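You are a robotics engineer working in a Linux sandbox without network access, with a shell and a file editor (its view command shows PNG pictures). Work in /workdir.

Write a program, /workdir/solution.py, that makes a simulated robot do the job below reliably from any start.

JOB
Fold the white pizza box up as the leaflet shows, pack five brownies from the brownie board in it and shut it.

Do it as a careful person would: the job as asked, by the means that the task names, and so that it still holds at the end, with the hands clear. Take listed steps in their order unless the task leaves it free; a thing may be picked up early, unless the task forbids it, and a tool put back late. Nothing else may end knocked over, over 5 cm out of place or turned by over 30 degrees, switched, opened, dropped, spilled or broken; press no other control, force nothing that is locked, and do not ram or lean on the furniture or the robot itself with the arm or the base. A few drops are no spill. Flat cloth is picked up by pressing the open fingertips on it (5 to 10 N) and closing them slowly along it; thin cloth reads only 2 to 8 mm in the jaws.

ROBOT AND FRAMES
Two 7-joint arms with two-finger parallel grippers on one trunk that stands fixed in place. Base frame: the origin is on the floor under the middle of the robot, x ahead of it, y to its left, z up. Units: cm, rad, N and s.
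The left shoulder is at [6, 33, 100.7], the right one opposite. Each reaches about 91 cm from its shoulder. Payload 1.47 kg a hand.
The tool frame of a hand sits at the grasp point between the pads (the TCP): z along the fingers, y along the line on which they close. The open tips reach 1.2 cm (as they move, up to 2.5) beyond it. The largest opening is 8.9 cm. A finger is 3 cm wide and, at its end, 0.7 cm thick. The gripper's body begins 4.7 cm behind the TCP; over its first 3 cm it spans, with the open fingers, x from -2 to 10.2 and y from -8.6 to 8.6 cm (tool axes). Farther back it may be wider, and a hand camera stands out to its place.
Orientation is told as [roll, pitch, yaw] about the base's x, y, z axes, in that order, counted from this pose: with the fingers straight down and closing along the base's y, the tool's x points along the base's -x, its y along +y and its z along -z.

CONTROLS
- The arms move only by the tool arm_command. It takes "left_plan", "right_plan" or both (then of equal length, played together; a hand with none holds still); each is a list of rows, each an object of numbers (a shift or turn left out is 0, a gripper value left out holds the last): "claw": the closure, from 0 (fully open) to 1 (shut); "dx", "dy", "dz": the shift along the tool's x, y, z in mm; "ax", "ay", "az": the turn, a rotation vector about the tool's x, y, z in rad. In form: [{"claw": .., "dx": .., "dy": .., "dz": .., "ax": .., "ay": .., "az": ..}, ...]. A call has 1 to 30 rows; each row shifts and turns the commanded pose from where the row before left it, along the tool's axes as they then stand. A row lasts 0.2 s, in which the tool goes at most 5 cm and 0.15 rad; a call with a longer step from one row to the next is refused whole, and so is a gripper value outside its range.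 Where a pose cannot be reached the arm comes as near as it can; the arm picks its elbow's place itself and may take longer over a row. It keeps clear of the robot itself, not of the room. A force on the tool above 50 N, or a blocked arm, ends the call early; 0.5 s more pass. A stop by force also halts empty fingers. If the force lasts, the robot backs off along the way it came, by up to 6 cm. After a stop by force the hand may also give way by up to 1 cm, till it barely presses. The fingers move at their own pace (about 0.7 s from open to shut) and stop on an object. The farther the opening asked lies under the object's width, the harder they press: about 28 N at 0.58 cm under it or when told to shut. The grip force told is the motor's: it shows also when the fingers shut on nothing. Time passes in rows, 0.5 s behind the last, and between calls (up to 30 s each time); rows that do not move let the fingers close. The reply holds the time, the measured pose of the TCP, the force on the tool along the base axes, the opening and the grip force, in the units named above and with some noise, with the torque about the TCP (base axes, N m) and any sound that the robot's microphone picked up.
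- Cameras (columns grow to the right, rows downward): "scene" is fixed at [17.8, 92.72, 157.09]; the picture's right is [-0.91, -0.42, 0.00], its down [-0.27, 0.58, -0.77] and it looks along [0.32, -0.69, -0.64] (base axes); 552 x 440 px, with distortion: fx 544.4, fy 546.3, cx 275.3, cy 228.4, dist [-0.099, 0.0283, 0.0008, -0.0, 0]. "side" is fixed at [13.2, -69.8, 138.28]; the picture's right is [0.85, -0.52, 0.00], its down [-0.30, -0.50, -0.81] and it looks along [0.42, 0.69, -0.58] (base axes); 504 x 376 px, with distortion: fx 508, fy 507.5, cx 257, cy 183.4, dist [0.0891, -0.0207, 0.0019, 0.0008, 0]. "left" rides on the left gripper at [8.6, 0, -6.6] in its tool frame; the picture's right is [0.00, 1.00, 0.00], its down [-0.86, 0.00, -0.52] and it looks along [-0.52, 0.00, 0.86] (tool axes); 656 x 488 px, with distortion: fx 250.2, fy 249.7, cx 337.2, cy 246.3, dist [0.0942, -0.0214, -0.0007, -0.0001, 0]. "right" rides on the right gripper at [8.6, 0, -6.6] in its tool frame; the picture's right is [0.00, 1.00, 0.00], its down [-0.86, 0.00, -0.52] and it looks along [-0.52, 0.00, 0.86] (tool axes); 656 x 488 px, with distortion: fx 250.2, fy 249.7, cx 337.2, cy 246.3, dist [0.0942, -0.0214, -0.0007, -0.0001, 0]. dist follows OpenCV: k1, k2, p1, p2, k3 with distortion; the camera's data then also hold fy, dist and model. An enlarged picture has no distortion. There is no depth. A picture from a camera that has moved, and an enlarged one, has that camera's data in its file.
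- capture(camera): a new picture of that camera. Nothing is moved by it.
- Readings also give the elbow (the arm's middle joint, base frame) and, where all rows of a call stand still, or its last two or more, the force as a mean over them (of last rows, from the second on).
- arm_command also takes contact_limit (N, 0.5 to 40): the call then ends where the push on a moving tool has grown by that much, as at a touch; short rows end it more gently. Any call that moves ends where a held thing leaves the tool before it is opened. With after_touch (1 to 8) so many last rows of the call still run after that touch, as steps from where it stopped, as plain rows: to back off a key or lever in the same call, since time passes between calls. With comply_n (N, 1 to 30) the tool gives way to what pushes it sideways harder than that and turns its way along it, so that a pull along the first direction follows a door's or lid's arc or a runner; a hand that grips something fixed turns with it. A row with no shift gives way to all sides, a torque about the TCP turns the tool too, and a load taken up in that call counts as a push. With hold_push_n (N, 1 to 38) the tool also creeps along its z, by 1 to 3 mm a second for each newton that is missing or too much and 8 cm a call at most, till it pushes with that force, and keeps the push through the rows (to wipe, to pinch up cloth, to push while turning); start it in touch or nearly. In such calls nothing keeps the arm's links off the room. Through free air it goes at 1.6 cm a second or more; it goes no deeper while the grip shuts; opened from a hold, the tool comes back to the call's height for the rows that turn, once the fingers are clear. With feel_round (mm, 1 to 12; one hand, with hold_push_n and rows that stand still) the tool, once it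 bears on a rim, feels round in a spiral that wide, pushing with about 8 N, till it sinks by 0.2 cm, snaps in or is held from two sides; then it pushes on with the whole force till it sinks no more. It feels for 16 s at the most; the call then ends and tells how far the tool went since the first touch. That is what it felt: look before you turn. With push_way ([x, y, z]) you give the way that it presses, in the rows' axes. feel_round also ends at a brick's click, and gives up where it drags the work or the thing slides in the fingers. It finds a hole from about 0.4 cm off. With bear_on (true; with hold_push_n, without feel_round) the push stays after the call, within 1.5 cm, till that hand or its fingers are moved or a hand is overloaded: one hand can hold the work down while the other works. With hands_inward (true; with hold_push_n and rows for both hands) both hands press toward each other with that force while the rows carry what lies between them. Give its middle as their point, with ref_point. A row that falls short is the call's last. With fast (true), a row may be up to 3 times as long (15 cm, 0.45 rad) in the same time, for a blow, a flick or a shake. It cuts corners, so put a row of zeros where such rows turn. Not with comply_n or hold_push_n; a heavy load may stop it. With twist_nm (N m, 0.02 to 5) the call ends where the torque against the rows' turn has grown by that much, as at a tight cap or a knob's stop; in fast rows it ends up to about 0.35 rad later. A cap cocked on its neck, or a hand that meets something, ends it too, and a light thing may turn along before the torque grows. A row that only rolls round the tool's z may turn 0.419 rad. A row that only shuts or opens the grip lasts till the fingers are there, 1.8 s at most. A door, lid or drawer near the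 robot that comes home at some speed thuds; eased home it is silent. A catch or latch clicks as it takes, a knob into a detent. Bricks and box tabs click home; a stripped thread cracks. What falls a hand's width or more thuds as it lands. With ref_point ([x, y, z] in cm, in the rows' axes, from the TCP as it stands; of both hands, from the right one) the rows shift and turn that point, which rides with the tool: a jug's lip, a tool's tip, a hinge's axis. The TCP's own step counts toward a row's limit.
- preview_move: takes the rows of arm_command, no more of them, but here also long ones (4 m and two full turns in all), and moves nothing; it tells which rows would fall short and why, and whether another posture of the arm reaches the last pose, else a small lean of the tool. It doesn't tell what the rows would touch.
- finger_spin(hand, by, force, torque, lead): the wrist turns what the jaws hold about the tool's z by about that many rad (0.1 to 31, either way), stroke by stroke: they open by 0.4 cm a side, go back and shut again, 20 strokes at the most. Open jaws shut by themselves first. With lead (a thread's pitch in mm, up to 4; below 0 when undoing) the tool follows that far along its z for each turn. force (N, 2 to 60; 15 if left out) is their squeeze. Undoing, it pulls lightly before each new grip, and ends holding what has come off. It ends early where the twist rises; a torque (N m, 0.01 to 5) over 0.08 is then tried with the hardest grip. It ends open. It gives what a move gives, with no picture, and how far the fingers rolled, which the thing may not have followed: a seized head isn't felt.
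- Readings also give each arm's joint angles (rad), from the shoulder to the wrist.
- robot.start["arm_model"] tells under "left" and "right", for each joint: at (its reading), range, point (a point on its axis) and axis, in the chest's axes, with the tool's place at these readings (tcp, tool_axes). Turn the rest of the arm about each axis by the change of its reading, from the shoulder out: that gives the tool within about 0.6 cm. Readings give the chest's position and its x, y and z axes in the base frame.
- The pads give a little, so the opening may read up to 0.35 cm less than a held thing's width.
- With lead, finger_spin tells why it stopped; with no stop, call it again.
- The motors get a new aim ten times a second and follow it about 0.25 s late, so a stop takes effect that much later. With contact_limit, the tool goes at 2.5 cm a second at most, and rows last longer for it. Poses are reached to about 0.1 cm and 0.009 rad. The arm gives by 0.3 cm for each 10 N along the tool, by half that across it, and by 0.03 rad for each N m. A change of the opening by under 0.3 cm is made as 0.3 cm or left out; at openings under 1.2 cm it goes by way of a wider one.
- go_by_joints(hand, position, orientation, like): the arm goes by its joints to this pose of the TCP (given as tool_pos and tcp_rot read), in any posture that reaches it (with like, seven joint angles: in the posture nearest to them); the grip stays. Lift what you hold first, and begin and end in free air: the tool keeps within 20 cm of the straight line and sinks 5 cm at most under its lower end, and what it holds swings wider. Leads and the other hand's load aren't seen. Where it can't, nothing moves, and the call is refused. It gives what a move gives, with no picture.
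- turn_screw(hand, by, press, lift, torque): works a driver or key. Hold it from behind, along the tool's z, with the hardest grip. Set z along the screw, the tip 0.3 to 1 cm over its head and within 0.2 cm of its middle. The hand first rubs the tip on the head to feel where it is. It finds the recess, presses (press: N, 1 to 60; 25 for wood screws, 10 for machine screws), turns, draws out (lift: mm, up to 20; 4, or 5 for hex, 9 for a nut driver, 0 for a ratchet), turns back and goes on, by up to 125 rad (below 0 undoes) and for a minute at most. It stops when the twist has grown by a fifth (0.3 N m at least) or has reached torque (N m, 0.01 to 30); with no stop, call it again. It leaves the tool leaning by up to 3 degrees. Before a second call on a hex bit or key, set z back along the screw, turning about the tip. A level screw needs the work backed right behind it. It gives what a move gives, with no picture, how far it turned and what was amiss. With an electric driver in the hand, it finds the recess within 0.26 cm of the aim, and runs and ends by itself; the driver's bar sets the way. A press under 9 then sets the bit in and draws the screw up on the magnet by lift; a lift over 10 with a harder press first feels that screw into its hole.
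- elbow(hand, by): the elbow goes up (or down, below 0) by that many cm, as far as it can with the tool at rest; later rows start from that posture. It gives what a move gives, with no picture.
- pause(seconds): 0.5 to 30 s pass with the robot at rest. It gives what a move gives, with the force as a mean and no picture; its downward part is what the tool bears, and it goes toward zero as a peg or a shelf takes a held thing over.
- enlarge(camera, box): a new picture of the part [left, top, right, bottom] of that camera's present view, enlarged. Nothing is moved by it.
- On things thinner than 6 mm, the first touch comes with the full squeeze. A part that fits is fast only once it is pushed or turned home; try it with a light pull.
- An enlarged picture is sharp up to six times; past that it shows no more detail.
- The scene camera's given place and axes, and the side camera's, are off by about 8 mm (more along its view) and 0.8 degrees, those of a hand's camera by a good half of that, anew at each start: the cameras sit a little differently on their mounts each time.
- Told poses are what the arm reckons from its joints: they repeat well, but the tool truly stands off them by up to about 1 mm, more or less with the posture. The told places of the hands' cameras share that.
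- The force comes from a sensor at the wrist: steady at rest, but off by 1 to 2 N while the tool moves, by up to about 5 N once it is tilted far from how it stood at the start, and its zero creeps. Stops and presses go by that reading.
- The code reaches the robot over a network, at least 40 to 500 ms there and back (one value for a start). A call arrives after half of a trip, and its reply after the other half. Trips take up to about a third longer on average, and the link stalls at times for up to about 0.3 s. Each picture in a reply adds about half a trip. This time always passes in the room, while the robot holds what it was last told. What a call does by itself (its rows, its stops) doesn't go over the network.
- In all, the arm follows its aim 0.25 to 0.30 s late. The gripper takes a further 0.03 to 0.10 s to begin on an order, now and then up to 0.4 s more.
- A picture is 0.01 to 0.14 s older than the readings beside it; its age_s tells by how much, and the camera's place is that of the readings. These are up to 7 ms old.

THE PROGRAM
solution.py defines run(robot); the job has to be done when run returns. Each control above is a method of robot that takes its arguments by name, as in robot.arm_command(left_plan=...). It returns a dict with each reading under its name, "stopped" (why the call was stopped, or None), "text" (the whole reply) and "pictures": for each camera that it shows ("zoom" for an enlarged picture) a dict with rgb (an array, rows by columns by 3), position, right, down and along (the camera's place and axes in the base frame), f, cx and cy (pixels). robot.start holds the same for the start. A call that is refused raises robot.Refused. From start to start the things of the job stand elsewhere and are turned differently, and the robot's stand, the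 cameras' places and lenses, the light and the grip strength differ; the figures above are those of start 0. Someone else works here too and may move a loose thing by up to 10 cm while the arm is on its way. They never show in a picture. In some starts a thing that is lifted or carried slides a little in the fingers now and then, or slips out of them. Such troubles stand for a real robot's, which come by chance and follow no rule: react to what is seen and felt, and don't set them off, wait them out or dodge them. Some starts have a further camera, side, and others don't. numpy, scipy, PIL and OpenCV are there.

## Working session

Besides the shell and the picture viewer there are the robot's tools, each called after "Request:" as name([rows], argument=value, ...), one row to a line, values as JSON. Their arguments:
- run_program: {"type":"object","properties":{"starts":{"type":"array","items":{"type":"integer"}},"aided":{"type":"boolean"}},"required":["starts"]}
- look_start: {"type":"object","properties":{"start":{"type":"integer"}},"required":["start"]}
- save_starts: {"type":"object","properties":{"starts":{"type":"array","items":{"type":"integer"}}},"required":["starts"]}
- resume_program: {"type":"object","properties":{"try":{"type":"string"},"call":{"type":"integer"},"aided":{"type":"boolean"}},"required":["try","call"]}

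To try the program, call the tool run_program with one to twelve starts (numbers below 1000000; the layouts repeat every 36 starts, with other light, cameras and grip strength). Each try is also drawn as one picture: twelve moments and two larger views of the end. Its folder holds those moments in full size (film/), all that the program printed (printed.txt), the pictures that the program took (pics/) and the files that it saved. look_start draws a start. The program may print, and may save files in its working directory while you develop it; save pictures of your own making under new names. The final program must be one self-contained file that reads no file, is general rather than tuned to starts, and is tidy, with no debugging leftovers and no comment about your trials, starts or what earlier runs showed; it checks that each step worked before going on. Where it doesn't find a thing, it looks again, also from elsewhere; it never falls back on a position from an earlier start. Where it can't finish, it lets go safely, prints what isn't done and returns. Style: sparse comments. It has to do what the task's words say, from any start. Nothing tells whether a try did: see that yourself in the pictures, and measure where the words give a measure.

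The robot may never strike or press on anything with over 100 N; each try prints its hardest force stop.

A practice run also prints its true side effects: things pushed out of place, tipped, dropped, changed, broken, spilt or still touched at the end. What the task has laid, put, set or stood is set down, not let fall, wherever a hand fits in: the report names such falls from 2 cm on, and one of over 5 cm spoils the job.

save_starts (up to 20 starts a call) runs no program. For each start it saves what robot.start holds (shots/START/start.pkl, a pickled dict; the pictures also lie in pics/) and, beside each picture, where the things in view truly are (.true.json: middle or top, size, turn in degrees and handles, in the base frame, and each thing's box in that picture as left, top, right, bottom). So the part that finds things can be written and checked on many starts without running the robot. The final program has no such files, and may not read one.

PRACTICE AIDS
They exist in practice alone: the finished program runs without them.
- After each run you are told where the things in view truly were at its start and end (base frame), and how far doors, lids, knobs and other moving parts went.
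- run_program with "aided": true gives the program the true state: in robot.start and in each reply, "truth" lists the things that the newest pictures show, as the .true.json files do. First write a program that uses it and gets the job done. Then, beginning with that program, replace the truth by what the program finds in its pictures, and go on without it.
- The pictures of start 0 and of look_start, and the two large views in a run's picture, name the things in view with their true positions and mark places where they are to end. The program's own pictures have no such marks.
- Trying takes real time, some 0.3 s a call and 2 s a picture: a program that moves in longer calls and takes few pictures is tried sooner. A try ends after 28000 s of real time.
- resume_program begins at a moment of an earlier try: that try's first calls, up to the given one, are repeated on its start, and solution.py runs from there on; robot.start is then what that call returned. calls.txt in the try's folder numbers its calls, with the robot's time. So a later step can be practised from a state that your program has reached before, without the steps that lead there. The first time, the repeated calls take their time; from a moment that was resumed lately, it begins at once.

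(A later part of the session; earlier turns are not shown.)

```bash
cd /workdir && cat src/geo.py src/table.py src/cake.py
```

```text
"""Fold the pizza box, pack five brownies in it and shut it."""
import re
from typing import NamedTuple

import cv2
import numpy as np
from scipy import ndimage
from scipy.optimize import least_squares, linear_sum_assignment
from scipy.spatial.transform import Rotation

HANDS = ('left', 'right')
EX, EY, UP = np.eye(3)
FINGERS_DOWN = np.diag([-1.0, 1.0, -1.0])
FULL_OPEN = 8.9
TIP = np.array([0, 0, 2.5])
PAD = 1.45
CARD = 0.3
BROWNIE = np.array([4.0, 4.0, 1.8])
ON_EDGE = BROWNIE[[0, 2, 1]]
BOARD = 1.0
SLOTS = ((5, 3.8), (5, -3), (0, 0.4), (-5, 3.8), (-5, -3))
FRONT_GRIP = np.array([1.2, -9.34, 2.5])
USUAL_TABLE = 74.0


class Trouble(Exception):
    """A step went wrong and may be tried again."""


class GiveUp(Exception):
    """The job can't be finished."""


def vec(*values):
    return np.array(values, float)


def sin(degrees):
    return np.sin(np.radians(degrees))


def cos(degrees):
    return np.cos(np.radians(degrees))


def unit(v):
    return v / np.linalg.norm(v, axis=-1, keepdims=True)


def spin(rotation_vector):
    return Rotation.from_rotvec(rotation_vector).as_matrix()


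def turn(axis, degrees):
    return spin(unit(axis) * np.radians(degrees))


def tool(yaw, toward=EY, lean=0.0):
    """Tool axes: fingers down, turned by yaw, the wrist then leant over toward a side."""
    return turn(np.cross(UP, toward), lean) @ turn(UP, yaw) @ FINGERS_DOWN


def tip_reach(width):
    return TIP[2] + 1.13 * (np.sqrt(30.25 - (width / 2 - 1) ** 2) - 5.41)


def narrow_side(axes, way, width=0.0):
    """The point on the narrow side of the fingertips that faces a way."""
    return vec(PAD * np.sign(axes[:, 0] @ way), 0, tip_reach(width))


class Aim(NamedTuple):
    """Where a point of the tool is to be, and with what force it is to push there."""
    place: np.ndarray
    axes: np.ndarray
    width: float
    push: np.ndarray
    point: np.ndarray


class Frame:
    """A level frame on the table."""

    def __init__(self, origin, yaw=0.0):
        self.origin, self.yaw, self.axes = np.array(origin, float), yaw, turn(UP, yaw)

    def world(self, points):
        return self.origin + np.asarray(points, float) @ self.axes.T

    def local(self, points):
        return (np.asarray(points, float) - self.origin) @ self.axes

    def aim(self, place, axes, width=None, push=(0, 0, 0), point=TIP):
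        return Aim(self.world(place), self.axes @ axes, width, self.axes @ push, np.asarray(point, float))


def apart(frame, other):
    return np.linalg.norm((frame.origin - other.origin)[:2])


# The blank, from the middle of its base: X across it, Y toward the lid.
SIDE_X, WALL_Y, EAR_Y, WALL_HIGH = 9.15, 9.66, 9.33, 5.12
LID_X, LID_Y, FLAP_Y, FRONT_END = 8.73, 14.77, 33.1, -20.4
FLAP_HIGH = 4.3


def blank_panels():
    """name: (parent, point on the crease, way out from the crease, outline)"""
    def both(half):
        return half + [(-x, y) for x, y in half[::-1]]

    panels = {
        'base': (None, None, None, both([(SIDE_X, -WALL_Y), (SIDE_X, WALL_Y)])),
        'front wall': ('base', (0, -WALL_Y), -EY, both([(9.25, -14.78), (9.25, -WALL_Y)])),
        'wall top': ('front wall', (0, -14.78), -EY, both([(8.9, -15.43), (8.9, -14.78)])),
        'inner wall': ('wall top', (0, -15.43), -EY, both([(8.6, FRONT_END), (8.9, -15.43)])),
        'back wall': ('base', (0, WALL_Y), EY, both([(9.25, WALL_Y), (9.25, LID_Y)])),
        'lid': ('back wall', (0, LID_Y), EY, both([(8.8, LID_Y), (8.8, FLAP_Y)])),
        'flap': ('lid', (0, FLAP_Y), EY, both([(8.3, FLAP_Y), (7.1, FLAP_Y + FLAP_HIGH)])),
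    }
    ear = [(9.45, EAR_Y), (14.1, EAR_Y), (14.1, 13.25), (13.1, 15.27), (9.45, 15.27)]
    side = [(SIDE_X, -EAR_Y), (14.28, -EAR_Y), (14.28, EAR_Y), (SIDE_X, EAR_Y)]
    wing = [(LID_X, 15.4), (9.6, 15.6), (10.5, 16.15), (11.4, 17.15), (12.15, 18.4), (13.05, 20.1),
            (13.05, 30.8), (LID_X, 32.47)]
    tab = [(3.2, -20.7), (6.7, -20.7), (6.7, FRONT_END), (3.2, FRONT_END)]
    for s, word in ((-1, 'near'), (1, 'far')):
        panels[f'{word} side'] = ('base', (s * SIDE_X, 0), s * EX, np.multiply(side, (s, 1)))
        panels[f'{word} front ear'] = (f'{word} side', (0, -EAR_Y), -EY, np.multiply(ear, (s, -1)))
        panels[f'{word} back ear'] = (f'{word} side', (0, EAR_Y), EY, np.multiply(ear, (s, 1)))
        panels[f'{word} wing'] = ('lid', (s * LID_X, 0), s * EX, np.multiply(wing, (s, 1)))
        panels[f'{word} tab'] = ('inner wall', None, None, np.multiply(tab, (s, 1)))
    return panels


class Panel:
    def __init__(self, parent, crease, out, outline):
        self.parent, self.out = parent, out
        self.crease = None if crease is None else vec(*crease, CARD / 2)
        self.corners = np.array([(x, y, CARD / 2) for x, y in outline])
        ends = np.roll(self.corners, -1, 0)
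        normals = np.cross(unit(ends - self.corners), UP)
        normals *= np.sign(((self.corners - self.corners.mean(0)) * normals).sum(1))[:, None]
        self.normals, self.bounds = normals, (normals * self.corners).sum(1)
        rim = [(a + (b - a) * (k + 0.5) / n, normal)
               for a, b, normal in zip(self.corners, ends, normals)
               for n in [int(np.linalg.norm(b - a) / 0.9)] for k in range(n)]
        self.rim, self.rim_out = map(np.array, zip(*rim))

    def covers(self, points):
        return (points @ self.normals.T <= self.bounds + 1e-6).all(-1)


PANELS = {name: Panel(*spec) for name, spec in blank_panels().items()}
CREASES = [name for name, panel in PANELS.items() if panel.crease is not None]
SIDE_NAME = {-1: 'near', 1: 'far'}


def lineage(name):
    return [] if name is None else [name] + lineage(PANELS[name].parent)


def folded(frame, angles):
    """Rotation and shift that take each panel from the flat blank into the base frame."""
    placed = {None: (frame.axes, frame.origin)}
    for name, panel in PANELS.items():
        axes, shift = placed[panel.parent]
        if panel.crease is not None:
            fold = turn(np.cross(panel.out, UP), angles[name])
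            axes, shift = axes @ fold, shift + axes @ (panel.crease - fold @ panel.crease)
        placed[name] = axes, shift
    del placed[None]
    return placed


def wood_at(view, points):
    """Which points a view shows, which of them as bare wood, and how warm their colour is."""
    pixels = view.project(points)
    shown = ~view.at(view.hidden, pixels)
    r, g, b = np.moveaxis(view.at(cv2.GaussianBlur(view.colour, (0, 0), 1.0), pixels), -1, 0)
    brown = shown & (r > 0.33 * view.light) & (r - b > 0.3 * r) & (g > 0.62 * r) & (g < 0.92 * r)
    return shown, brown, brown * np.minimum((r - b) / view.light, 0.4)


def covered(views, points):
    """The part of some points of the table that something lies on."""
    shown, brown, _ = np.any([wood_at(view, points) for view in views], 0)
    return (shown & ~brown).sum() / max(shown.sum(), 1)


class TableTop:
    """The table's near edge, and the room between the things on it, on a 0.5 cm grid."""
    X, Y = np.arange(15, 110, 0.5), np.arange(-65, 75, 0.5)

    def __init__(self, views, box):
        self.cells = block(self.X, self.Y, [box.frame.origin[2]]).reshape(len(self.X), len(self.Y), 3)
        local = box.frame.local(self.cells)
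        blank = ndimage.binary_dilation(np.any([panel.covers(local) for panel in PANELS.values()], 0), iterations=3)
        seen, wood, warmth = np.sum([wood_at(view, self.cells) for view in views], 0) * ~blank
        self.point, self.yaw = self.near_edge(warmth, seen)
        taken = (seen > 0) & ~ndimage.binary_closing(wood > 0) & (self.inset(self.cells) > 1.5)
        taken = ndimage.binary_closing(ndimage.binary_opening(taken, iterations=2), iterations=6)
        self.room_grid = ndimage.distance_transform_edt(~taken) / 2

    def near_edge(self, warmth, seen):
        """The line across which the most wood begins."""
        best, depth, along = -np.inf, 8, np.arange(-50, 60, 1.0)
        for angle in np.arange(-12, 12.1, 1):
            axes = turn(UP, angle)
            points = block(self.X[:100], along, [0]).reshape(100, len(along), 3) @ axes.T
            sums, counts = (ndimage.uniform_filter1d(self.read(grid, points), depth, 0) for grid in (warmth, seen))
            known = (counts[depth:] > 0.4) & (counts[:-depth] > 0.4)
            means = sums / np.maximum(counts, 0.4)
            score = ((means[depth:] - means[:-depth]) * known).sum(1)
            if score.max() > best:
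                best, edge = score.max(), (axes @ (self.X[score.argmax() + depth // 2] - 0.25, 0, 0), angle)
        if best < 3:
            raise GiveUp('the edge of the table was not found')
        return edge

    def read(self, grid, points):
        where = [(points[..., 0] - self.X[0]) * 2, (points[..., 1] - self.Y[0]) * 2]
        return ndimage.map_coordinates(grid, where, order=1, mode='nearest')

    def inset(self, points):
        return (points - self.point) @ vec(cos(self.yaw), sin(self.yaw), 0)

    def room(self, points):
        return self.read(self.room_grid, points)


class DarkPatches:
    """The dark patches of a view, to which brownies are fitted; by_hue leaves out shadows on wood and card."""
    CORNERS = block((-0.5, 0.5), (-0.5, 0.5), (0, 1))
    TOP = block(np.linspace(-0.35, 0.35, 6), np.linspace(-0.35, 0.35, 6), [1])

    def __init__(self, view, by_hue, size):
        self.view, self.size = view, size
        red, green, blue = cv2.split(cv2.GaussianBlur(view.colour, (0, 0), 0.8))
        dark = (view.colour[..., 1] < 0.42 * view.light) & ~view.hidden
        if by_hue:
            dark &= (green - blue < 0.24 * (green + 4)) & ((red > 1.15 * green) | (green < 0.22 * view.light))
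        # Holes are nuts, unless they are large and grey like the card.
        holes, count = ndimage.label(ndimage.binary_fill_holes(dark) & ~dark)
        greys = np.bincount(holes[red < 1.1 * green], minlength=count + 1)
        dark |= (holes > 0) & (greys[holes] < 150)
        self.depth = ndimage.distance_transform_edt(dark) - ndimage.distance_transform_edt(~dark) - (dark - 0.5)

    def depth_at(self, points):
        pixels = self.view.project(points)
        return ndimage.map_coordinates(self.depth, [pixels[..., 1], pixels[..., 0]], order=1, mode='nearest')

    def colour_at(self, points):
        return np.median(self.view.at(self.view.colour, self.view.project(points)), 0)

    def rim(self, frame):
        """Points on a brownie's outline, in its own frame, and which of them aren't hidden."""
        pixels = self.view.project(frame.world(self.CORNERS * self.size)).astype(np.float32)
        ring = self.CORNERS[cv2.convexHull(pixels, returnPoints=False)[:, 0]] * self.size
        points = np.concatenate([np.linspace(a, b, int(3 * np.linalg.norm(b - a)))[1:-1]
                                 for a, b in zip(ring, np.roll(ring, 1, 0))])
        return points, ~self.view.at(self.view.hidden, self.view.project(frame.world(1.15 * points)))

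    def fit(self, start, yaw):
        """The best pose near a guess, and the part of its outline that is seen."""
        def frame(pose):
            return Frame(start + vec(*pose[:2], 0), yaw + 20 * pose[2])

        pose = np.zeros(3)
        for scale in (3, 1):
            points, shown = self.rim(frame(pose))
            fit = least_squares(lambda p: np.r_[self.depth_at(frame(p).world(points[shown])), p], pose,
                                loss='cauchy', f_scale=scale, xtol=1e-3, ftol=1e-3)
            pose = fit.x
        top, around = frame(pose).world(self.TOP * self.size), frame(pose).world(points[shown] * (1.3, 1.3, 1))
        if shown.mean() < 0.5 or (self.depth_at(top) > 0).mean() < 0.85:
            return frame(pose), 0
        (red, green, _), beside = self.colour_at(top), self.colour_at(around)
        stands_out = beside[1] > 1.45 * green or (beside[1] > green and 1.2 * beside[0] * green < red * beside[1])
        if red < 1.15 * green or not stands_out:
            return frame(pose), 0
        return frame(pose), np.exp(-0.5 * (fit.fun[:-3] / 1.6) ** 2).sum() / len(points)

    def brownies(self, middle, span):
        xs, ys = (np.arange(c - span, c + span, 0.4) for c in middle[:2])
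        cells = block(xs, ys, [middle[2]]).reshape(len(xs), len(ys), 3)
        dark = (self.depth_at(cells) > 0) & (self.depth_at(cells + (self.size[2] - 0.1) * UP) > 0)
        room = 0.4 * ndimage.distance_transform_edt(dark)
        room[ndimage.maximum_filter(room, 13) > 3.6] = 0
        yaws = range(0, 90 if self.size[0] == self.size[1] else 180, 30)
        while room.max() > 0.35 * self.size[1]:
            start = cells[np.unravel_index(room.argmax(), room.shape)]
            frame, seen = max((self.fit(start, yaw) for yaw in yaws), key=lambda fit: fit[1])
            room[np.linalg.norm(cells - start, axis=2) < 2] = 0
            if seen > 0.45:
                yield frame, seen


def find_brownies(views, middle, span, levels=(0,), size=BROWNIE):
    """Frames at the foot of the brownies within span of a place; levels: their heights over it, the likeliest first."""
    kept, patches = [], [DarkPatches(view, by_hue, size) for view in views for by_hue in (False, True)]
    found = [(frame, seen - 0.18 * rank) for dark in patches for rank, level in enumerate(levels)
             for frame, seen in dark.brownies(middle + level * UP, span)]
    for frame, _ in sorted(found, key=lambda fit: -fit[1]):
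        if all(apart(frame, other) > 3 for other in kept):
            kept.append(frame)
    return kept
```

```bash
cd /workdir && cat src/eyes.py src/dbg.py
```

```text
def block(xs, ys, zs):
    return np.array([(x, y, z) for x in xs for y in ys for z in zs], float)


def hand_parts(width):
    """Convex pieces of a gripper, in its tool frame."""
    h, tip = width / 2, tip_reach(width)
    parts = [block((-3.9, 3.9), (-5.6, 5.6), (-4.6, -18)), block((-6, 6), (-6, 6), (-8, -32))]
    for s in (-1, 1):
        root = block((-1.9, 1.9), (s * (h - 0.2), s * (h + 2.0)), [tip - 4.3])
        parts.append(np.vstack([root, block((-1.8, 1.8), (s * (h - 0.2), s * (h + 1.0)), [tip + 0.2])]))
        parts.append(np.vstack([root, block((-2.3, 2.3), (s * h * 0.6, s * (h + 5.0)), (tip - 6, -7))]))
    return parts


class View:
    """A picture with its camera; mount is the correction (shift, turn) in the camera's own axes."""

    def __init__(self, picture, name, hands, mount):
        self.name, self.mount = name, mount
        self.told_place = np.array(picture['position'], float)
        self.told_axes = np.column_stack([picture[k] for k in ('right', 'down', 'along')])
        self.focal = vec(picture['f'], picture.get('fy', picture['f']))
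        self.centre = vec(picture['cx'], picture['cy'])
        self.lens = picture.get('dist', np.zeros(5))
        self.rgb = np.asarray(picture['rgb'], np.float32)
        self.balance(np.ones(3))
        self.hidden = self.mask(hands)

    @property
    def place(self):
        return self.told_place + self.told_axes @ self.mount[:3]

    @property
    def axes(self):
        return self.told_axes @ spin(self.mount[3:])

    def balance(self, white):
        self.colour = cv2.GaussianBlur(self.rgb, (0, 0), 0.6) * np.float32(np.mean(white) / white)
        r, g, b = cv2.split(self.colour)
        self.pale = b - 0.55 * np.maximum(r, g)
        self.light = np.percentile(self.colour.max(2)[::4, ::4], 90)
        self.card = (self.pale > 0.17 * r + 4) & (r > 0.3 * self.light)

    def project(self, points):
        local = (points - self.place) @ self.axes
        x, y = np.moveaxis(local[..., :2] / np.maximum(local[..., 2:], 0.2), -1, 0)
        k1, k2, p1, p2, k3 = self.lens
        r2 = np.minimum(x * x + y * y, 3.5)
        gain = 1 + r2 * (k1 + r2 * (k2 + r2 * k3))
        bent = [x * gain + 2 * p1 * x * y + p2 * (r2 + 2 * x * x), y * gain + p1 * (r2 + 2 * y * y) + 2 * p2 * x * y]
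        edge = (np.abs(x) > 2) | (np.abs(y) > 2)
        return self.centre + self.focal * np.where(edge[..., None], np.stack([x, y], -1), np.stack(bent, -1))

    def mask(self, hands):
        hidden = np.zeros(self.rgb.shape[:2], np.uint8)
        for name, (place, axes, width) in hands.items():
            parts = hand_parts(width)
            if name == self.name:
                del parts[1]
            else:
                parts.append(block((0, 11.3), (-2.5, 2.5), (-5.5, -13)))
            for part in parts:
                corners = place + part @ axes.T
                t = np.linspace(0, 1, 7)[:, None, None, None]
                points = (corners[:, None] * t + corners[None] * (1 - t)).reshape(-1, 3)
                points = points[(points - self.place) @ self.axes[:, 2] > 1.5]
                if len(points) > 2:
                    cv2.fillConvexPoly(hidden, cv2.convexHull(self.project(points).astype(np.int32)), 1)
        hidden[[0, -1]] = hidden[:, [0, -1]] = 1
        return ndimage.binary_dilation(hidden, iterations=3)

    def at(self, image, pixels):
        cols, rows = np.moveaxis(np.rint(pixels).astype(int), -1, 0)
        return image[np.clip(rows, 0, image.shape[0] - 1), np.clip(cols, 0, image.shape[1] - 1)]

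    def steps(self, pixels, normals, reach):
        """How sharply white card ends along each normal, at half-pixel offsets up to reach."""
        offsets = np.arange(-reach - 1, reach + 1.1, 0.5)
        beside = normals[:, ::-1] * (1, -1)
        spots = (pixels[:, None, None] + offsets[:, None, None] * normals[:, None, None]
                 + vec(-2, -1, 0, 1, 2)[:, None] * beside[:, None, None])
        profile = ndimage.map_coordinates(self.pale, [spots[..., 1], spots[..., 0]], order=1, mode='nearest').mean(2)
        inside = np.maximum(profile[:, :-4], 0.12 * self.light)
        return offsets[2:-2], (profile[:, :-4] - profile[:, 4:]), inside


def first_hit(placed, eye, targets):
    """Index of the white face that each ray meets first; -1 for none and for cut edges."""
    nearest, face = np.full(len(targets), np.inf), np.full(len(targets), -1)
    for index, (name, (axes, shift)) in enumerate(placed.items()):
        start, ways = (eye - shift) @ axes, (targets - eye) @ axes
        facing = np.sign(start[2] - CARD / 2)
        for depth, label in ((1, index), (0, -1), (-1, -1)):
            t = (CARD / 2 * (1 + depth * facing) - start[2]) / (ways[:, 2] + 1e-12)
            hit = (t > 0) & (t < nearest - 1e-6) & PANELS[name].covers(start + t[:, None] * ways)
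            nearest[hit], face[hit] = t[hit], label
    return face


class Outline:
    """The points at which a view should show the box's white faces end."""

    def __init__(self, view, placed):
        eye, parts = view.place, []
        for index, (name, (axes, shift)) in enumerate(placed.items()):
            panel, normal = PANELS[name], axes[:, 2]
            points = panel.rim @ axes.T + shift
            points += normal * CARD / 2 * np.sign((eye - points[0]) @ normal)
            out = panel.rim_out @ axes.T
            across = unit(np.cross(np.cross(out, normal), points - eye))
            across *= np.sign((across * out).sum(1))[:, None]
            parts.append((points, across, np.full(len(points), index)))
        points, across, owner = map(np.concatenate, zip(*parts))
        pixel = across * np.linalg.norm(points - eye, axis=1)[:, None] / view.focal[0]
        probes = np.concatenate([points + k * pixel for k in (-2.0, 1.2, 3.5)])
        inner, close, beyond = first_hit(placed, eye, probes).reshape(3, -1)
        pixels = view.project(points)
        keep = (inner == owner) & (close < 0) & ~view.at(view.hidden, pixels)
        self.points, self.across, self.owner, self.pixels = points[keep], across[keep], owner[keep], pixels[keep]
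        self.free = beyond[keep] < 0
        self.normals = unit(view.project(self.points + 0.05 * self.across) - self.pixels)

    def slope(self, view, motion):
        """Pixels along the normals for each unit of a motion of the points."""
        return ((view.project(self.points + 1e-3 * motion) - self.pixels) * self.normals).sum(1) / 1e-3

    def measure(self, view, reach):
        """Offset to the edge seen near each point, and how clear that edge is (0 to 1)."""
        offsets, steps, inside = view.steps(self.pixels, self.normals, reach)
        clear = np.clip(steps / inside / np.where(self.free, 0.45, 0.22)[:, None], 0, 1)
        best = np.argmax(steps * np.exp(-0.5 * (offsets / (reach + 1.0)) ** 2), 1)
        rows, best = np.arange(len(best)), np.clip(best, 1, len(offsets) - 2)
        a, b, c = (steps[rows, best + k] for k in (-1, 0, 1))
        fine = np.clip((c - a) / np.maximum(2 * (2 * b - a - c), 1e-6), -1, 1)
        return offsets[best] + 0.5 * fine, clear[rows, best]


class Box:
    """What is known of the box: where its base lies and how far each crease is folded."""

    def __init__(self, frame):
        self.frame, self.angles = frame, dict.fromkeys(CREASES, 0.0)

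    def agreement(self, views, angles=None, panel='base'):
        """Numbers of outline points of a panel and what hangs on it that are seen, and looked for."""
        placed = folded(self.frame, angles or self.angles)
        wanted = [k for k, name in enumerate(PANELS) if panel in lineage(name)]
        seen = total = 0
        for view in views:
            outline = Outline(view, placed)
            offset, clear = outline.measure(view, 2)
            mine = np.isin(outline.owner, wanted)
            seen += (clear * np.exp(-0.5 * (offset / 1.6) ** 2))[mine].sum()
            total += mine.sum()
        return seen, total

    def scan(self, views, name, low, high, *alike):
        """Seek a crease's angle between low and high; the alike ones are given the same."""
        def score(angles):
            seen, total = self.agreement(views, angles)
            return seen - 0.3 * total

        self.angles = max(({**self.angles, **dict.fromkeys((name, *alike), float(angle))}
                           for angle in range(low, high + 1, 3)), key=score)

    def search(self, views, span, swing):
        """Coarse search for the place, within span (cm) and swing (degrees) of the present one."""
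        shifts = np.arange(-span, span + 0.1, 1.25)
        shifts = block(shifts, shifts, [0])
        placed, probes = folded(self.frame, self.angles), []
        for view in views:
            blind, view.hidden = view.hidden, np.zeros_like(view.hidden)
            outline = Outline(view, placed)
            view.hidden = blind
            points, across = (a[outline.free][::2] for a in (outline.points, outline.across))
            inner = points - 1.2 * across
            outer = points + 1.2 * across
            sign = np.where(view.hidden, 0, np.where(view.card, 1, -1))
            for spots, weight, on_box in ((inner, 1.0, True), (outer, -0.7, False)):
                spots = spots[(first_hit(placed, view.place, spots) >= 0) == on_box]
                probes.append((view, weight * sign, self.frame.local(spots)))
        best = -np.inf
        origin, yaw = self.frame.origin, self.frame.yaw
        for angle in np.arange(-swing, swing + 0.1, 4):
            frame = Frame(origin, yaw + angle)
            score = sum(view.at(sign, view.project(frame.world(spots) + shifts[:, None])).sum(1)
                        for view, sign, spots in probes)
            if score.max() > best:
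                best, self.frame = score.max(), Frame(origin + shifts[score.argmax()], frame.yaw)

    def fit(self, views, reaches=(10, 7, 5, 3, 2, 2), height=False, mounts=()):
        """Fit place, yaw and creases to the edges seen; if asked, the table's height and camera mounts too."""
        loose = [name for name in CREASES if self.angles[name]]
        first = 4 + len(loose)
        spread = np.r_[3, 3, 3 if height else 1e-4, 0.2, [0.08] * len(loose),
                       np.tile([0.4] * 3 + [0.008] * 3, len(mounts))]
        moved = np.r_[np.zeros(first), np.ravel(mounts)]
        for reach in reaches:
            placed = folded(self.frame, self.angles)
            normal, target = np.diag(spread ** -2.0), -moved / spread ** 2
            for view in views:
                outline = Outline(view, placed)
                points = outline.points
                slopes = np.zeros((len(points), len(spread)))
                for k, motion in enumerate((EX, EY, UP, np.cross(UP, points - self.frame.origin))):
                    slopes[:, k] = outline.slope(view, motion)
                for k, name in enumerate(loose, 4):
                    (axes, shift), panel = placed[name], PANELS[name]
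                    hung = np.array([name in lineage(other) for other in PANELS])[outline.owner]
                    motion = np.cross(axes @ np.cross(panel.out, UP), points - shift - axes @ panel.crease)
                    slopes[:, k] = outline.slope(view, motion) * hung
                for m, mount in enumerate(mounts):
                    if mount is view.mount:
                        for k, axis in enumerate(view.axes.T, first + 6 * m):
                            slopes[:, k] = outline.slope(view, -axis)
                            slopes[:, k + 3] = outline.slope(view, -np.cross(axis, points - view.place))
                offset, clear = outline.measure(view, reach)
                weight = clear ** 2 * np.where(outline.free, 1, 0.4) / (1 + (offset / (0.5 * reach)) ** 2) ** 2
                normal += (slopes.T * weight) @ slopes
                target += slopes.T @ (weight * offset)
            step = np.linalg.solve(normal, target)
            moved += step
            self.frame = Frame(self.frame.origin + step[:3], self.frame.yaw + np.degrees(step[3]))
            for k, name in enumerate(loose, 4):
                self.angles[name] += np.degrees(step[k])
            for m, mount in enumerate(mounts):
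                mount += step[first + 6 * m:][:6]

    def follow(self, views, creases=()):
        """Update from new views; False if they don't show the box. creases: (name, lowest, highest) to be sought."""
        frame, angles, fits = self.frame, self.angles, []
        nearby = [(shift, 0) for shift in (0 * EX, EX, -EX, EY, -EY)]
        for shift, span in nearby + [(0, 12), (0, 25)]:
            if span > 12 and max(fit[0] for fit in fits) > 0.6:
                break
            self.frame, self.angles = Frame(frame.origin + shift, frame.yaw), dict(angles)
            if span:
                self.search(views, span, 8 + 2 * span)
            self.fit(views)
            for crease in creases:
                self.scan(views, *crease)
            self.fit(views, (4, 3, 2, 2))
            seen, total = self.agreement(views)
            fits.append((seen / max(total, 40), self.frame, self.angles))
            if fits[-1][0] > 0.78:
                break
        part, *best = max(fits, key=lambda fit: fit[0])
        self.frame, self.angles = best if part > 0.5 else (frame, angles)
        return part > 0.5

    def white(self, view):
        """The card's colour in a view, or None if too little of it shows."""
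        outline = Outline(view, folded(self.frame, self.angles))
        pixels = view.project(outline.points - 0.7 * outline.across)
        colours = view.at(view.rgb, pixels)[view.at(view.card, pixels)]
        return np.median(colours, 0) if len(colours) > 30 else None


# ---------------------------------------------------------------- development wrapper
import pickle, zlib, base64, sys, traceback, time as _time
np.set_printoptions(suppress=True, linewidth=200)
class D: n = 0; job = None; truth = {}; t0 = _time.time(); views = 0; step = ''; quiet = False
def log(*a):
    with open('log.txt', 'a') as f: _print(*a, file=f)
_print = print
def print(*a):
    log('PRINT', *a); _print(*a)
def short(name): return ''.join(w[0] for w in name.split()) if ' ' in name else name
def ours(name): return name.replace('white pizza box ', '').replace('left ', 'near ').replace('right ', 'far ').replace('lid wing', 'wing').replace('lid flap', 'flap')
def true_angles(T): return {ours(t['name']): t['now'] for t in T or [] if 'now' in t}
def abbr(n): return {'far wing': 'fW', 'near wing': 'nW', 'front wall': 'fw'}.get(n, short(n))
def fmt(A): return ' '.join(f'{abbr(k)}={v:.0f}' for k, v in sorted(A.items()) if abs(v) > .5)
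class Counted:
    def __init__(s, robot): s.r = robot; s.start = robot.start; s.Refused = robot.Refused
    def __getattr__(s, k):
        f = getattr(s.r, k)
        def g(**kw):
            out = f(**kw); D.n += 1; D.last = out
            for t in out.get('truth') or []:
                if t['name'] == 'white pizza box':
                    o = D.truth.get('box'); D.truth['box'] = t
                    if o and np.linalg.norm(np.subtract(o['centre'], t['centre'])) > 1.5: log('   BOX MOVED', o['centre'], o['yaw'], '->', t['centre'], t['yaw'])
            return out
        return g
_play = Arms.play
def play(s, legs, *a):
    why, done = _play(s, legs, *a); r = s.reading
    F = D.job.box.frame if D.job.box else Frame((0, 0, 74)); A = true_angles(r.get('truth'))
    ch = {k: v for k, v in A.items() if abs(v - D.truth.get(k, 0)) >= 2}; D.truth.update(ch)
    el = ''
    for h in HANDS:
        if np.linalg.norm(np.subtract(r[h + '_elbow'], D.truth.get(h, (0, 0, 0)))) > 6: D.truth[h] = r[h + '_elbow']; el += f' E{h[0]}' + str(np.round(r[h + '_elbow']).astype(int).tolist() + np.round(r[h + '_joint angles'][:3], 1).tolist()).replace(' ', '')
    f = lambda h: ' '.join(f'{v:.0f}' for v in F.axes.T @ s.force(h) + 0)
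    log(f"[{D.n}] {r['time']:.0f}", *[f"{h[0]}({' '.join(f'{v:.2f}' for v in F.local(s.where(h)))}) F({f(h)}) w{s.width(h):.2f}" + (f" g{r[h+'_grip_force']:.1f}" if s.width(h) > .1 and r[h+'_grip_force'] > .4 else '') for h in HANDS if h in legs[0]],
        *[f"|{h[0]} F({f(h)})" for h in HANDS if h not in legs[0] and np.linalg.norm(s.force(h)) > 4], ' '.join(f'{abbr(k)}={v:.0f}' for k, v in sorted(ch.items())), (r['stopped'] or '')[:90] + el,
        *[l[:200] for l in r['text'].split('\n') if not (l.startswith(('time:', 'chest ', 'left_', 'right_', 'stopped in', 'stops so far', 'hardest press')) or 'joints allow' in l)])
    return why, done
Arms.play = play
for _n in ('bear_on', 'ease_off', 'straighten'):
    def _w(s, *a, _f=getattr(Arms, _n), _n=_n):
        n = D.n; _f(s, *a); _n += f' give {np.linalg.norm(s.give(*a)[:3]):.2f}' if len(a) > 1 else ' ' + a[0] + str(np.round(s.reading[a[0] + '_joint angles'], 1)) if a else ''; F = D.job.box.frame if D.job.box else Frame((0, 0, 74)); r = s.reading
        if D.n > n: log(f"[{D.n}] {r['time']:.0f}", _n, *[f"{h[0]}({' '.join(f'{v:.2f}' for v in F.local(s.where(h)))}) F({' '.join(f'{v:.0f}' for v in F.axes.T @ s.force(h))}) w{s.width(h):.2f}" for h in HANDS],
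            *[l[:300] for l in r['text'].split('\n') if not (l.startswith(('time:', 'chest ', 'left_', 'right_', 'stops so far')) or 'joints allow' in l)])
    setattr(Arms, _n, _w)
_init = View.__init__
def vinit(s, picture, name, hands, mount):
    _init(s, picture, name, hands, mount); D.views += 1; s.id = f'{D.n:03d}{name[0]}'
    p = {k: v for k, v in picture.items() if k != 'rgb'}
    cv2.imwrite(f'snap_{s.id}.png', np.ascontiguousarray(np.asarray(picture['rgb'])[:, :, ::-1]))
    s.truth = getattr(D, 'last', D.job.robot.start).get('truth')
    with open('views.pkl', 'ab') as f: pickle.dump(('view', s.id, p, name, hands, mount.copy(), D.job.whites[name], s.truth, D.step), f)
View.__init__ = vinit
_follow = Box.follow
def follow(s, views, creases=()):
    before = (s.frame.origin, s.frame.yaw, dict(s.angles)); t0 = _time.process_time()
    ok = _follow(s, views, creases); seen, total = s.agreement(views)
    T = [t for v in views for t in v.truth or []]; A = true_angles(T); b = [t for t in T if t['name'] == 'white pizza box']
    with open('views.pkl', 'ab') as f: pickle.dump(('follow', [v.id for v in views], before, creases, D.step), f)
    log(f'  LOOK {ok} {seen:.0f}/{total} {_time.process_time()-t0:.1f}s at', s.frame.origin.round(2), round(s.frame.yaw, 1), 'true', b and (b[0]['centre'], b[0]['yaw']),
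        ' '.join(f'{abbr(k)}={v:.0f}' + (f'!{A[k]:.0f}' if k in A and abs(A[k] - v) > 3 else '') for k, v in sorted(s.angles.items()) if abs(v) > .5 or abs(A.get(k, 0)) > 3))
    if CHEAT and b:
        bad = np.linalg.norm(s.frame.origin[:2] - b[0]['centre'][:2]) > .3 or abs(s.frame.yaw - b[0]['yaw']) > 1.5
        if bad: s.frame = Frame((*b[0]['centre'][:2], s.frame.origin[2]), b[0]['yaw']); log('  CHEAT frame')
        for k, v in A.items():
            if abs(v - s.angles[k]) > 4: s.angles[k] = v
        return True
    return ok
Box.follow = follow
_cov = covered
def covered(views, points):
    c = _cov(views, points); log('  COVERED', round(c, 3)); return c
_find = find_brownies
def find_brownies(views, *a, **k):
    t0 = _time.process_time(); out = _find(views, *a, **k)
    T = {tuple(t['centre']): t for v in views[-1:] for t in v.truth or [] if t['name'] == 'brownie'}
    def err(b):
        if not T: return ' '.join(f'{x:.1f}' for x in (*b.origin, b.yaw))
        c = min(T, key=lambda c: np.linalg.norm(b.origin - c)); return ' '.join(f'{x:.1f}' for x in (*(b.origin + (0, 0, .9) - c), (b.yaw - T[c]['yaw'] + 45) % 90 - 45))
    log(f'  BROWNIES {len(out)} of {len(T)} {_time.process_time()-t0:.1f}s', ' | '.join(err(b) for b in out))
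    return out
def save_state(job, index):
    a = job.arms
    st = dict(n=D.n, index=index, mounts=job.mounts, whites=job.whites, arms={k: v for k, v in a.__dict__.items() if k not in ('robot', 'reading')},
              box=job.box and (job.box.frame.origin, job.box.frame.yaw, job.box.angles), table=job.table and (job.table.point, job.table.yaw, job.table.room_grid.astype(np.float16)),
              rest={k: v for k, v in job.__dict__.items() if k not in ('robot', 'arms', 'mounts', 'whites', 'box', 'table', 'views')})
    with open('state.pkl', 'ab') as f: pickle.dump(st, f)
def load_state(job, st):
    D.n = st['n']; job.mounts, job.whites = st['mounts'], st['whites']; job.arms.__dict__.update(st['arms']); job.__dict__.update(st['rest'])
    job.box = Box(Frame(*st['box'][:2])); job.box.angles = st['box'][2]
    job.table = TableTop.__new__(TableTop); job.table.point, job.table.yaw, g = st['table']; job.table.room_grid = g.astype(float)
_jinit, _steps = Job.__init__, Job.steps
ST = RESUME and pickle.loads(zlib.decompress(base64.b64decode(RESUME)))
def jinit(s, robot):
    D.job = s
    if ST:
        robot.start.setdefault('arm_model', ST['arms']['model']); robot.start.setdefault('chest position', [0, 0, 100.7])
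    _jinit(s, Counted(robot))
    if ST: load_state(s, ST)
def steps(s):
    def wrap(i, name, step):
        def go():
            if i > LAST: raise SystemExit
            D.step = name; save_state(s, i); log(f'== {i} {name} call {D.n} robot {s.arms.reading["time"]:.0f}s real {_time.time()-D.t0:.0f}s'); step()
        return go
    return [(n, wrap(i, n, f)) for i, (n, f) in enumerate(_steps(s)) if i >= (ST['index'] if ST else 0)]
Job.__init__, Job.steps = jinit, steps
_run = run
def run(robot):
    try: _run(robot)
    except SystemExit: pass
    except Exception: log('PRINT CRASH', traceback.format_exc())
    log(f'== end call {D.n} robot {D.job.arms.reading["time"]:.0f}s real {_time.time()-D.t0:.0f}s')
```

```bash
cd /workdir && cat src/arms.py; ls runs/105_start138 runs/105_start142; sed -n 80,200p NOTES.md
```

```text
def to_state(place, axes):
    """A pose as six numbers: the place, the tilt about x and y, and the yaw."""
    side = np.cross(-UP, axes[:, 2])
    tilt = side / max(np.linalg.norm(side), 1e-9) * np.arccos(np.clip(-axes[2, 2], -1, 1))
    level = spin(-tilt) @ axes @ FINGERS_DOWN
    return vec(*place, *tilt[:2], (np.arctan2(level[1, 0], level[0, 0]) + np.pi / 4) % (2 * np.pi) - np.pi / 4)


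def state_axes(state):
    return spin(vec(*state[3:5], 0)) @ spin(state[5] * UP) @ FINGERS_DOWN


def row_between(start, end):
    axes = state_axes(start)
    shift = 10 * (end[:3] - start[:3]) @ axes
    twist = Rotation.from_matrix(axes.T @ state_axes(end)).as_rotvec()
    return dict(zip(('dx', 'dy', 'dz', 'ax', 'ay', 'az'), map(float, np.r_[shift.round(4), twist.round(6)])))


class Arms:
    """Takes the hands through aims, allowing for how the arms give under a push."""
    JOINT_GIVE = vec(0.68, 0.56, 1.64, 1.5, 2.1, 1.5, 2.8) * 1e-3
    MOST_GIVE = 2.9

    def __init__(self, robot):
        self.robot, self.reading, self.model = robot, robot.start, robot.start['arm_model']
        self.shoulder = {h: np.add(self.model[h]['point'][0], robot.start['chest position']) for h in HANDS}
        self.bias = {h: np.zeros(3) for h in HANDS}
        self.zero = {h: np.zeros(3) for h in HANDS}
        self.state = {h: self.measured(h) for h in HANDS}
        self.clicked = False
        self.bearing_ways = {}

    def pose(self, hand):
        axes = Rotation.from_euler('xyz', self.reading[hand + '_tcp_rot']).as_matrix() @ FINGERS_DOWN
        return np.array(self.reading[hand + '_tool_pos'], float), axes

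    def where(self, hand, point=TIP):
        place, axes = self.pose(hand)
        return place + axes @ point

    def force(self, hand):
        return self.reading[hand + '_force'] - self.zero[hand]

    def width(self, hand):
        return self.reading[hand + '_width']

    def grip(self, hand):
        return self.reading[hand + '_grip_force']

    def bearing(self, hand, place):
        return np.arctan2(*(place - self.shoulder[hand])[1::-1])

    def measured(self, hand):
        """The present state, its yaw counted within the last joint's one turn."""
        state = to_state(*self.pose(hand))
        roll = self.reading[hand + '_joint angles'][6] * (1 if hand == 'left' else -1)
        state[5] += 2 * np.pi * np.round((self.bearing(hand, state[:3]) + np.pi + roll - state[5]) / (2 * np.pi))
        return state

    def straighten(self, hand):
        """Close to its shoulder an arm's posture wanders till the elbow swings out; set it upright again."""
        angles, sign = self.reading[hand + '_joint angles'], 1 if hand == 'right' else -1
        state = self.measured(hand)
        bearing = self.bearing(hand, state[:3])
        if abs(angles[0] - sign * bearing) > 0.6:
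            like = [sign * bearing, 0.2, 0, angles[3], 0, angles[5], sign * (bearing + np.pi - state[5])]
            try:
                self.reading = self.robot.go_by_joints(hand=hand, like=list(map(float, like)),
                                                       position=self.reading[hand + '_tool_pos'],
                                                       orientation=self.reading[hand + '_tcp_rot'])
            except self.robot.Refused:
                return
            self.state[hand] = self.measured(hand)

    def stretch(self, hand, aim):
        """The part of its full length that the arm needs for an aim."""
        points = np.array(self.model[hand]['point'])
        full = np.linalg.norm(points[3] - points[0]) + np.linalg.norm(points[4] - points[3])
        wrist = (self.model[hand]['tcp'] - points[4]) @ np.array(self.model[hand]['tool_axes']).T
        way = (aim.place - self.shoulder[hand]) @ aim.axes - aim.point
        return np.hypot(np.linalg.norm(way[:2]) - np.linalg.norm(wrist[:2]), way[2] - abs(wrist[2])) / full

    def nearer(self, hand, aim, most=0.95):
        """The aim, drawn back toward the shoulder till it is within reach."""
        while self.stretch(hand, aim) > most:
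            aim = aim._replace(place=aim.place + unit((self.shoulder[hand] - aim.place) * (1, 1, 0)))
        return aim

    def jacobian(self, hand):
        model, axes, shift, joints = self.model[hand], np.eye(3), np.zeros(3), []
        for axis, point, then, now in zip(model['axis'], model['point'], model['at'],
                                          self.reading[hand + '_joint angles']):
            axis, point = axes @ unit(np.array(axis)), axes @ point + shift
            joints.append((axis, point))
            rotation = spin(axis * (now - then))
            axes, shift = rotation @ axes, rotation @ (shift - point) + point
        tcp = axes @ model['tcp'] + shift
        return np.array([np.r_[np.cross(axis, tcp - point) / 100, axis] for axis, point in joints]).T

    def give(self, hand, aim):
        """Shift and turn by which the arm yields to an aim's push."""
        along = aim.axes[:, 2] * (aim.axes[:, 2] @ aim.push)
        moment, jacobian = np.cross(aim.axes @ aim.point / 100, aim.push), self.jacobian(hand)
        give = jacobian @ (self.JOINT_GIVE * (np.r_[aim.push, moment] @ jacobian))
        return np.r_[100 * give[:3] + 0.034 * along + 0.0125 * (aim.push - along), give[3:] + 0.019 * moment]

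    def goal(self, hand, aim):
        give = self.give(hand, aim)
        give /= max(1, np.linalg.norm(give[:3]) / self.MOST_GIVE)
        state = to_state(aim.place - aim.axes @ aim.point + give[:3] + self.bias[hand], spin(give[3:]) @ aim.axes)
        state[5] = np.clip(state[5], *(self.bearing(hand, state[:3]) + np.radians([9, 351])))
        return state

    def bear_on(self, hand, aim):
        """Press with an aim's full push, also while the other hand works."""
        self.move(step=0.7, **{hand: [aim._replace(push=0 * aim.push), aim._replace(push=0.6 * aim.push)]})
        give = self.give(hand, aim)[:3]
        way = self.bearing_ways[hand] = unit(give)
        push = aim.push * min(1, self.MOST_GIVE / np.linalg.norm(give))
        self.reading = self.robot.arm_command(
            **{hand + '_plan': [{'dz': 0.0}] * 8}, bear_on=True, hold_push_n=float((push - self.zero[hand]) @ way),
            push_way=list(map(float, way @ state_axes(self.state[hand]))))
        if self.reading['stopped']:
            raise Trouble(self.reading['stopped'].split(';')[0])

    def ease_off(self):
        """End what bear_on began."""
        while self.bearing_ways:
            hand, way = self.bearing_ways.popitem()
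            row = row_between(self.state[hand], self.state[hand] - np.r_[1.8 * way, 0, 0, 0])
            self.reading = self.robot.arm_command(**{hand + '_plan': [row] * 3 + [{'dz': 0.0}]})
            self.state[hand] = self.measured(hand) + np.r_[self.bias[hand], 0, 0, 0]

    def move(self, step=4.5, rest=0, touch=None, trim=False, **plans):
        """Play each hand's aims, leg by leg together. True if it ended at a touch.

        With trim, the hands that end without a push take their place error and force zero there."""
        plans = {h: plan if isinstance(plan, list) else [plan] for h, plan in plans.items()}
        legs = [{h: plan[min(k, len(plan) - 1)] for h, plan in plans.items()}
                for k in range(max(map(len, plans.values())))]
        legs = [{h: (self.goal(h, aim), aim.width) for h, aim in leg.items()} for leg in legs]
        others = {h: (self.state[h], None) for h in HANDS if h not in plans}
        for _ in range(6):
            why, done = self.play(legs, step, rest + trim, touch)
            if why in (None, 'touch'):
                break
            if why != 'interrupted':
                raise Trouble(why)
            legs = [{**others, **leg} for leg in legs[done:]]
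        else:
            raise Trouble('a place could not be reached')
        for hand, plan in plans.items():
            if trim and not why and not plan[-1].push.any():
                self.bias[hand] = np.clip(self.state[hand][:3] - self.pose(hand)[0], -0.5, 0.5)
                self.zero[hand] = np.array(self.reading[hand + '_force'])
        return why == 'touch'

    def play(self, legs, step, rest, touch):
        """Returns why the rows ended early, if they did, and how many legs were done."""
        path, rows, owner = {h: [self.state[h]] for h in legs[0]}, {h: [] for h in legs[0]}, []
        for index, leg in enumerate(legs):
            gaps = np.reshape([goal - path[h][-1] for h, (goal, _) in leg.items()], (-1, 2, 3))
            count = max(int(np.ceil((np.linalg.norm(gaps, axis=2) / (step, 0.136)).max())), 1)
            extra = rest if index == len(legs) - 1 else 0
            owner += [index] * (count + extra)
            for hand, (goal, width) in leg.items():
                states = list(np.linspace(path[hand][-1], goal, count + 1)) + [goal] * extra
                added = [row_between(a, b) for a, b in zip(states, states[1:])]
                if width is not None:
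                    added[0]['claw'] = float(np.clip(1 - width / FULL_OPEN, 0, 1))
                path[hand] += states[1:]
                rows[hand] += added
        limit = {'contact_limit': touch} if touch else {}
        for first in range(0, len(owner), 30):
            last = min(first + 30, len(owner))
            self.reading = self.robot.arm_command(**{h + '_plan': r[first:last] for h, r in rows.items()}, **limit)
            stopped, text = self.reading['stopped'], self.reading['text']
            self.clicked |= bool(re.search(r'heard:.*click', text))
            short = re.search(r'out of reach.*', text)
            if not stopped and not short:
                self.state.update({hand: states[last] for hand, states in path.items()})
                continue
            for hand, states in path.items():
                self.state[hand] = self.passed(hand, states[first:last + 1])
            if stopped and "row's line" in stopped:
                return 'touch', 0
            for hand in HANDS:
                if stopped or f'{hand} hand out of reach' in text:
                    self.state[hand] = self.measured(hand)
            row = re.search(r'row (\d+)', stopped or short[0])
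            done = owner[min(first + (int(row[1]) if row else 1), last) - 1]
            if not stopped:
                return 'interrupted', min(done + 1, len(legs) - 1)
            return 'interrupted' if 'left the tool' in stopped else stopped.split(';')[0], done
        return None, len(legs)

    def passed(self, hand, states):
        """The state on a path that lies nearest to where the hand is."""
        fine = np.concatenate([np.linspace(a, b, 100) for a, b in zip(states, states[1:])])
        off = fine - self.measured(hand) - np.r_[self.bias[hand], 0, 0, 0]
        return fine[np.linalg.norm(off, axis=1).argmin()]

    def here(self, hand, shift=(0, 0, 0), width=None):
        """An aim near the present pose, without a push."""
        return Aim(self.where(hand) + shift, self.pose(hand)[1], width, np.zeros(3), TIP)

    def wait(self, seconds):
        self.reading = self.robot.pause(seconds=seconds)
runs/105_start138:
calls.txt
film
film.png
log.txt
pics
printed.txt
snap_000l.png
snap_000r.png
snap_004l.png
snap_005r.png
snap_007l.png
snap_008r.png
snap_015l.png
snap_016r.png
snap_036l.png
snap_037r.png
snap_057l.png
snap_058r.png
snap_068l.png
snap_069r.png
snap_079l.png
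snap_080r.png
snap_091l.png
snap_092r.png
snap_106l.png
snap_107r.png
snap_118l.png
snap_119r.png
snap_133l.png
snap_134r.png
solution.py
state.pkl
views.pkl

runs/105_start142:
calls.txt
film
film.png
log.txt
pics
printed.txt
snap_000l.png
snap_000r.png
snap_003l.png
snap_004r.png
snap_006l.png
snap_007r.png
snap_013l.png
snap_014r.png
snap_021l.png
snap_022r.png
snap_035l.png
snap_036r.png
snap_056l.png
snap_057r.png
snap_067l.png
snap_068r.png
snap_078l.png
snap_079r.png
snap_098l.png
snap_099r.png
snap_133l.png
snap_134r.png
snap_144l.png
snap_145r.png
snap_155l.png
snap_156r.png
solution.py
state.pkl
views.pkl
```

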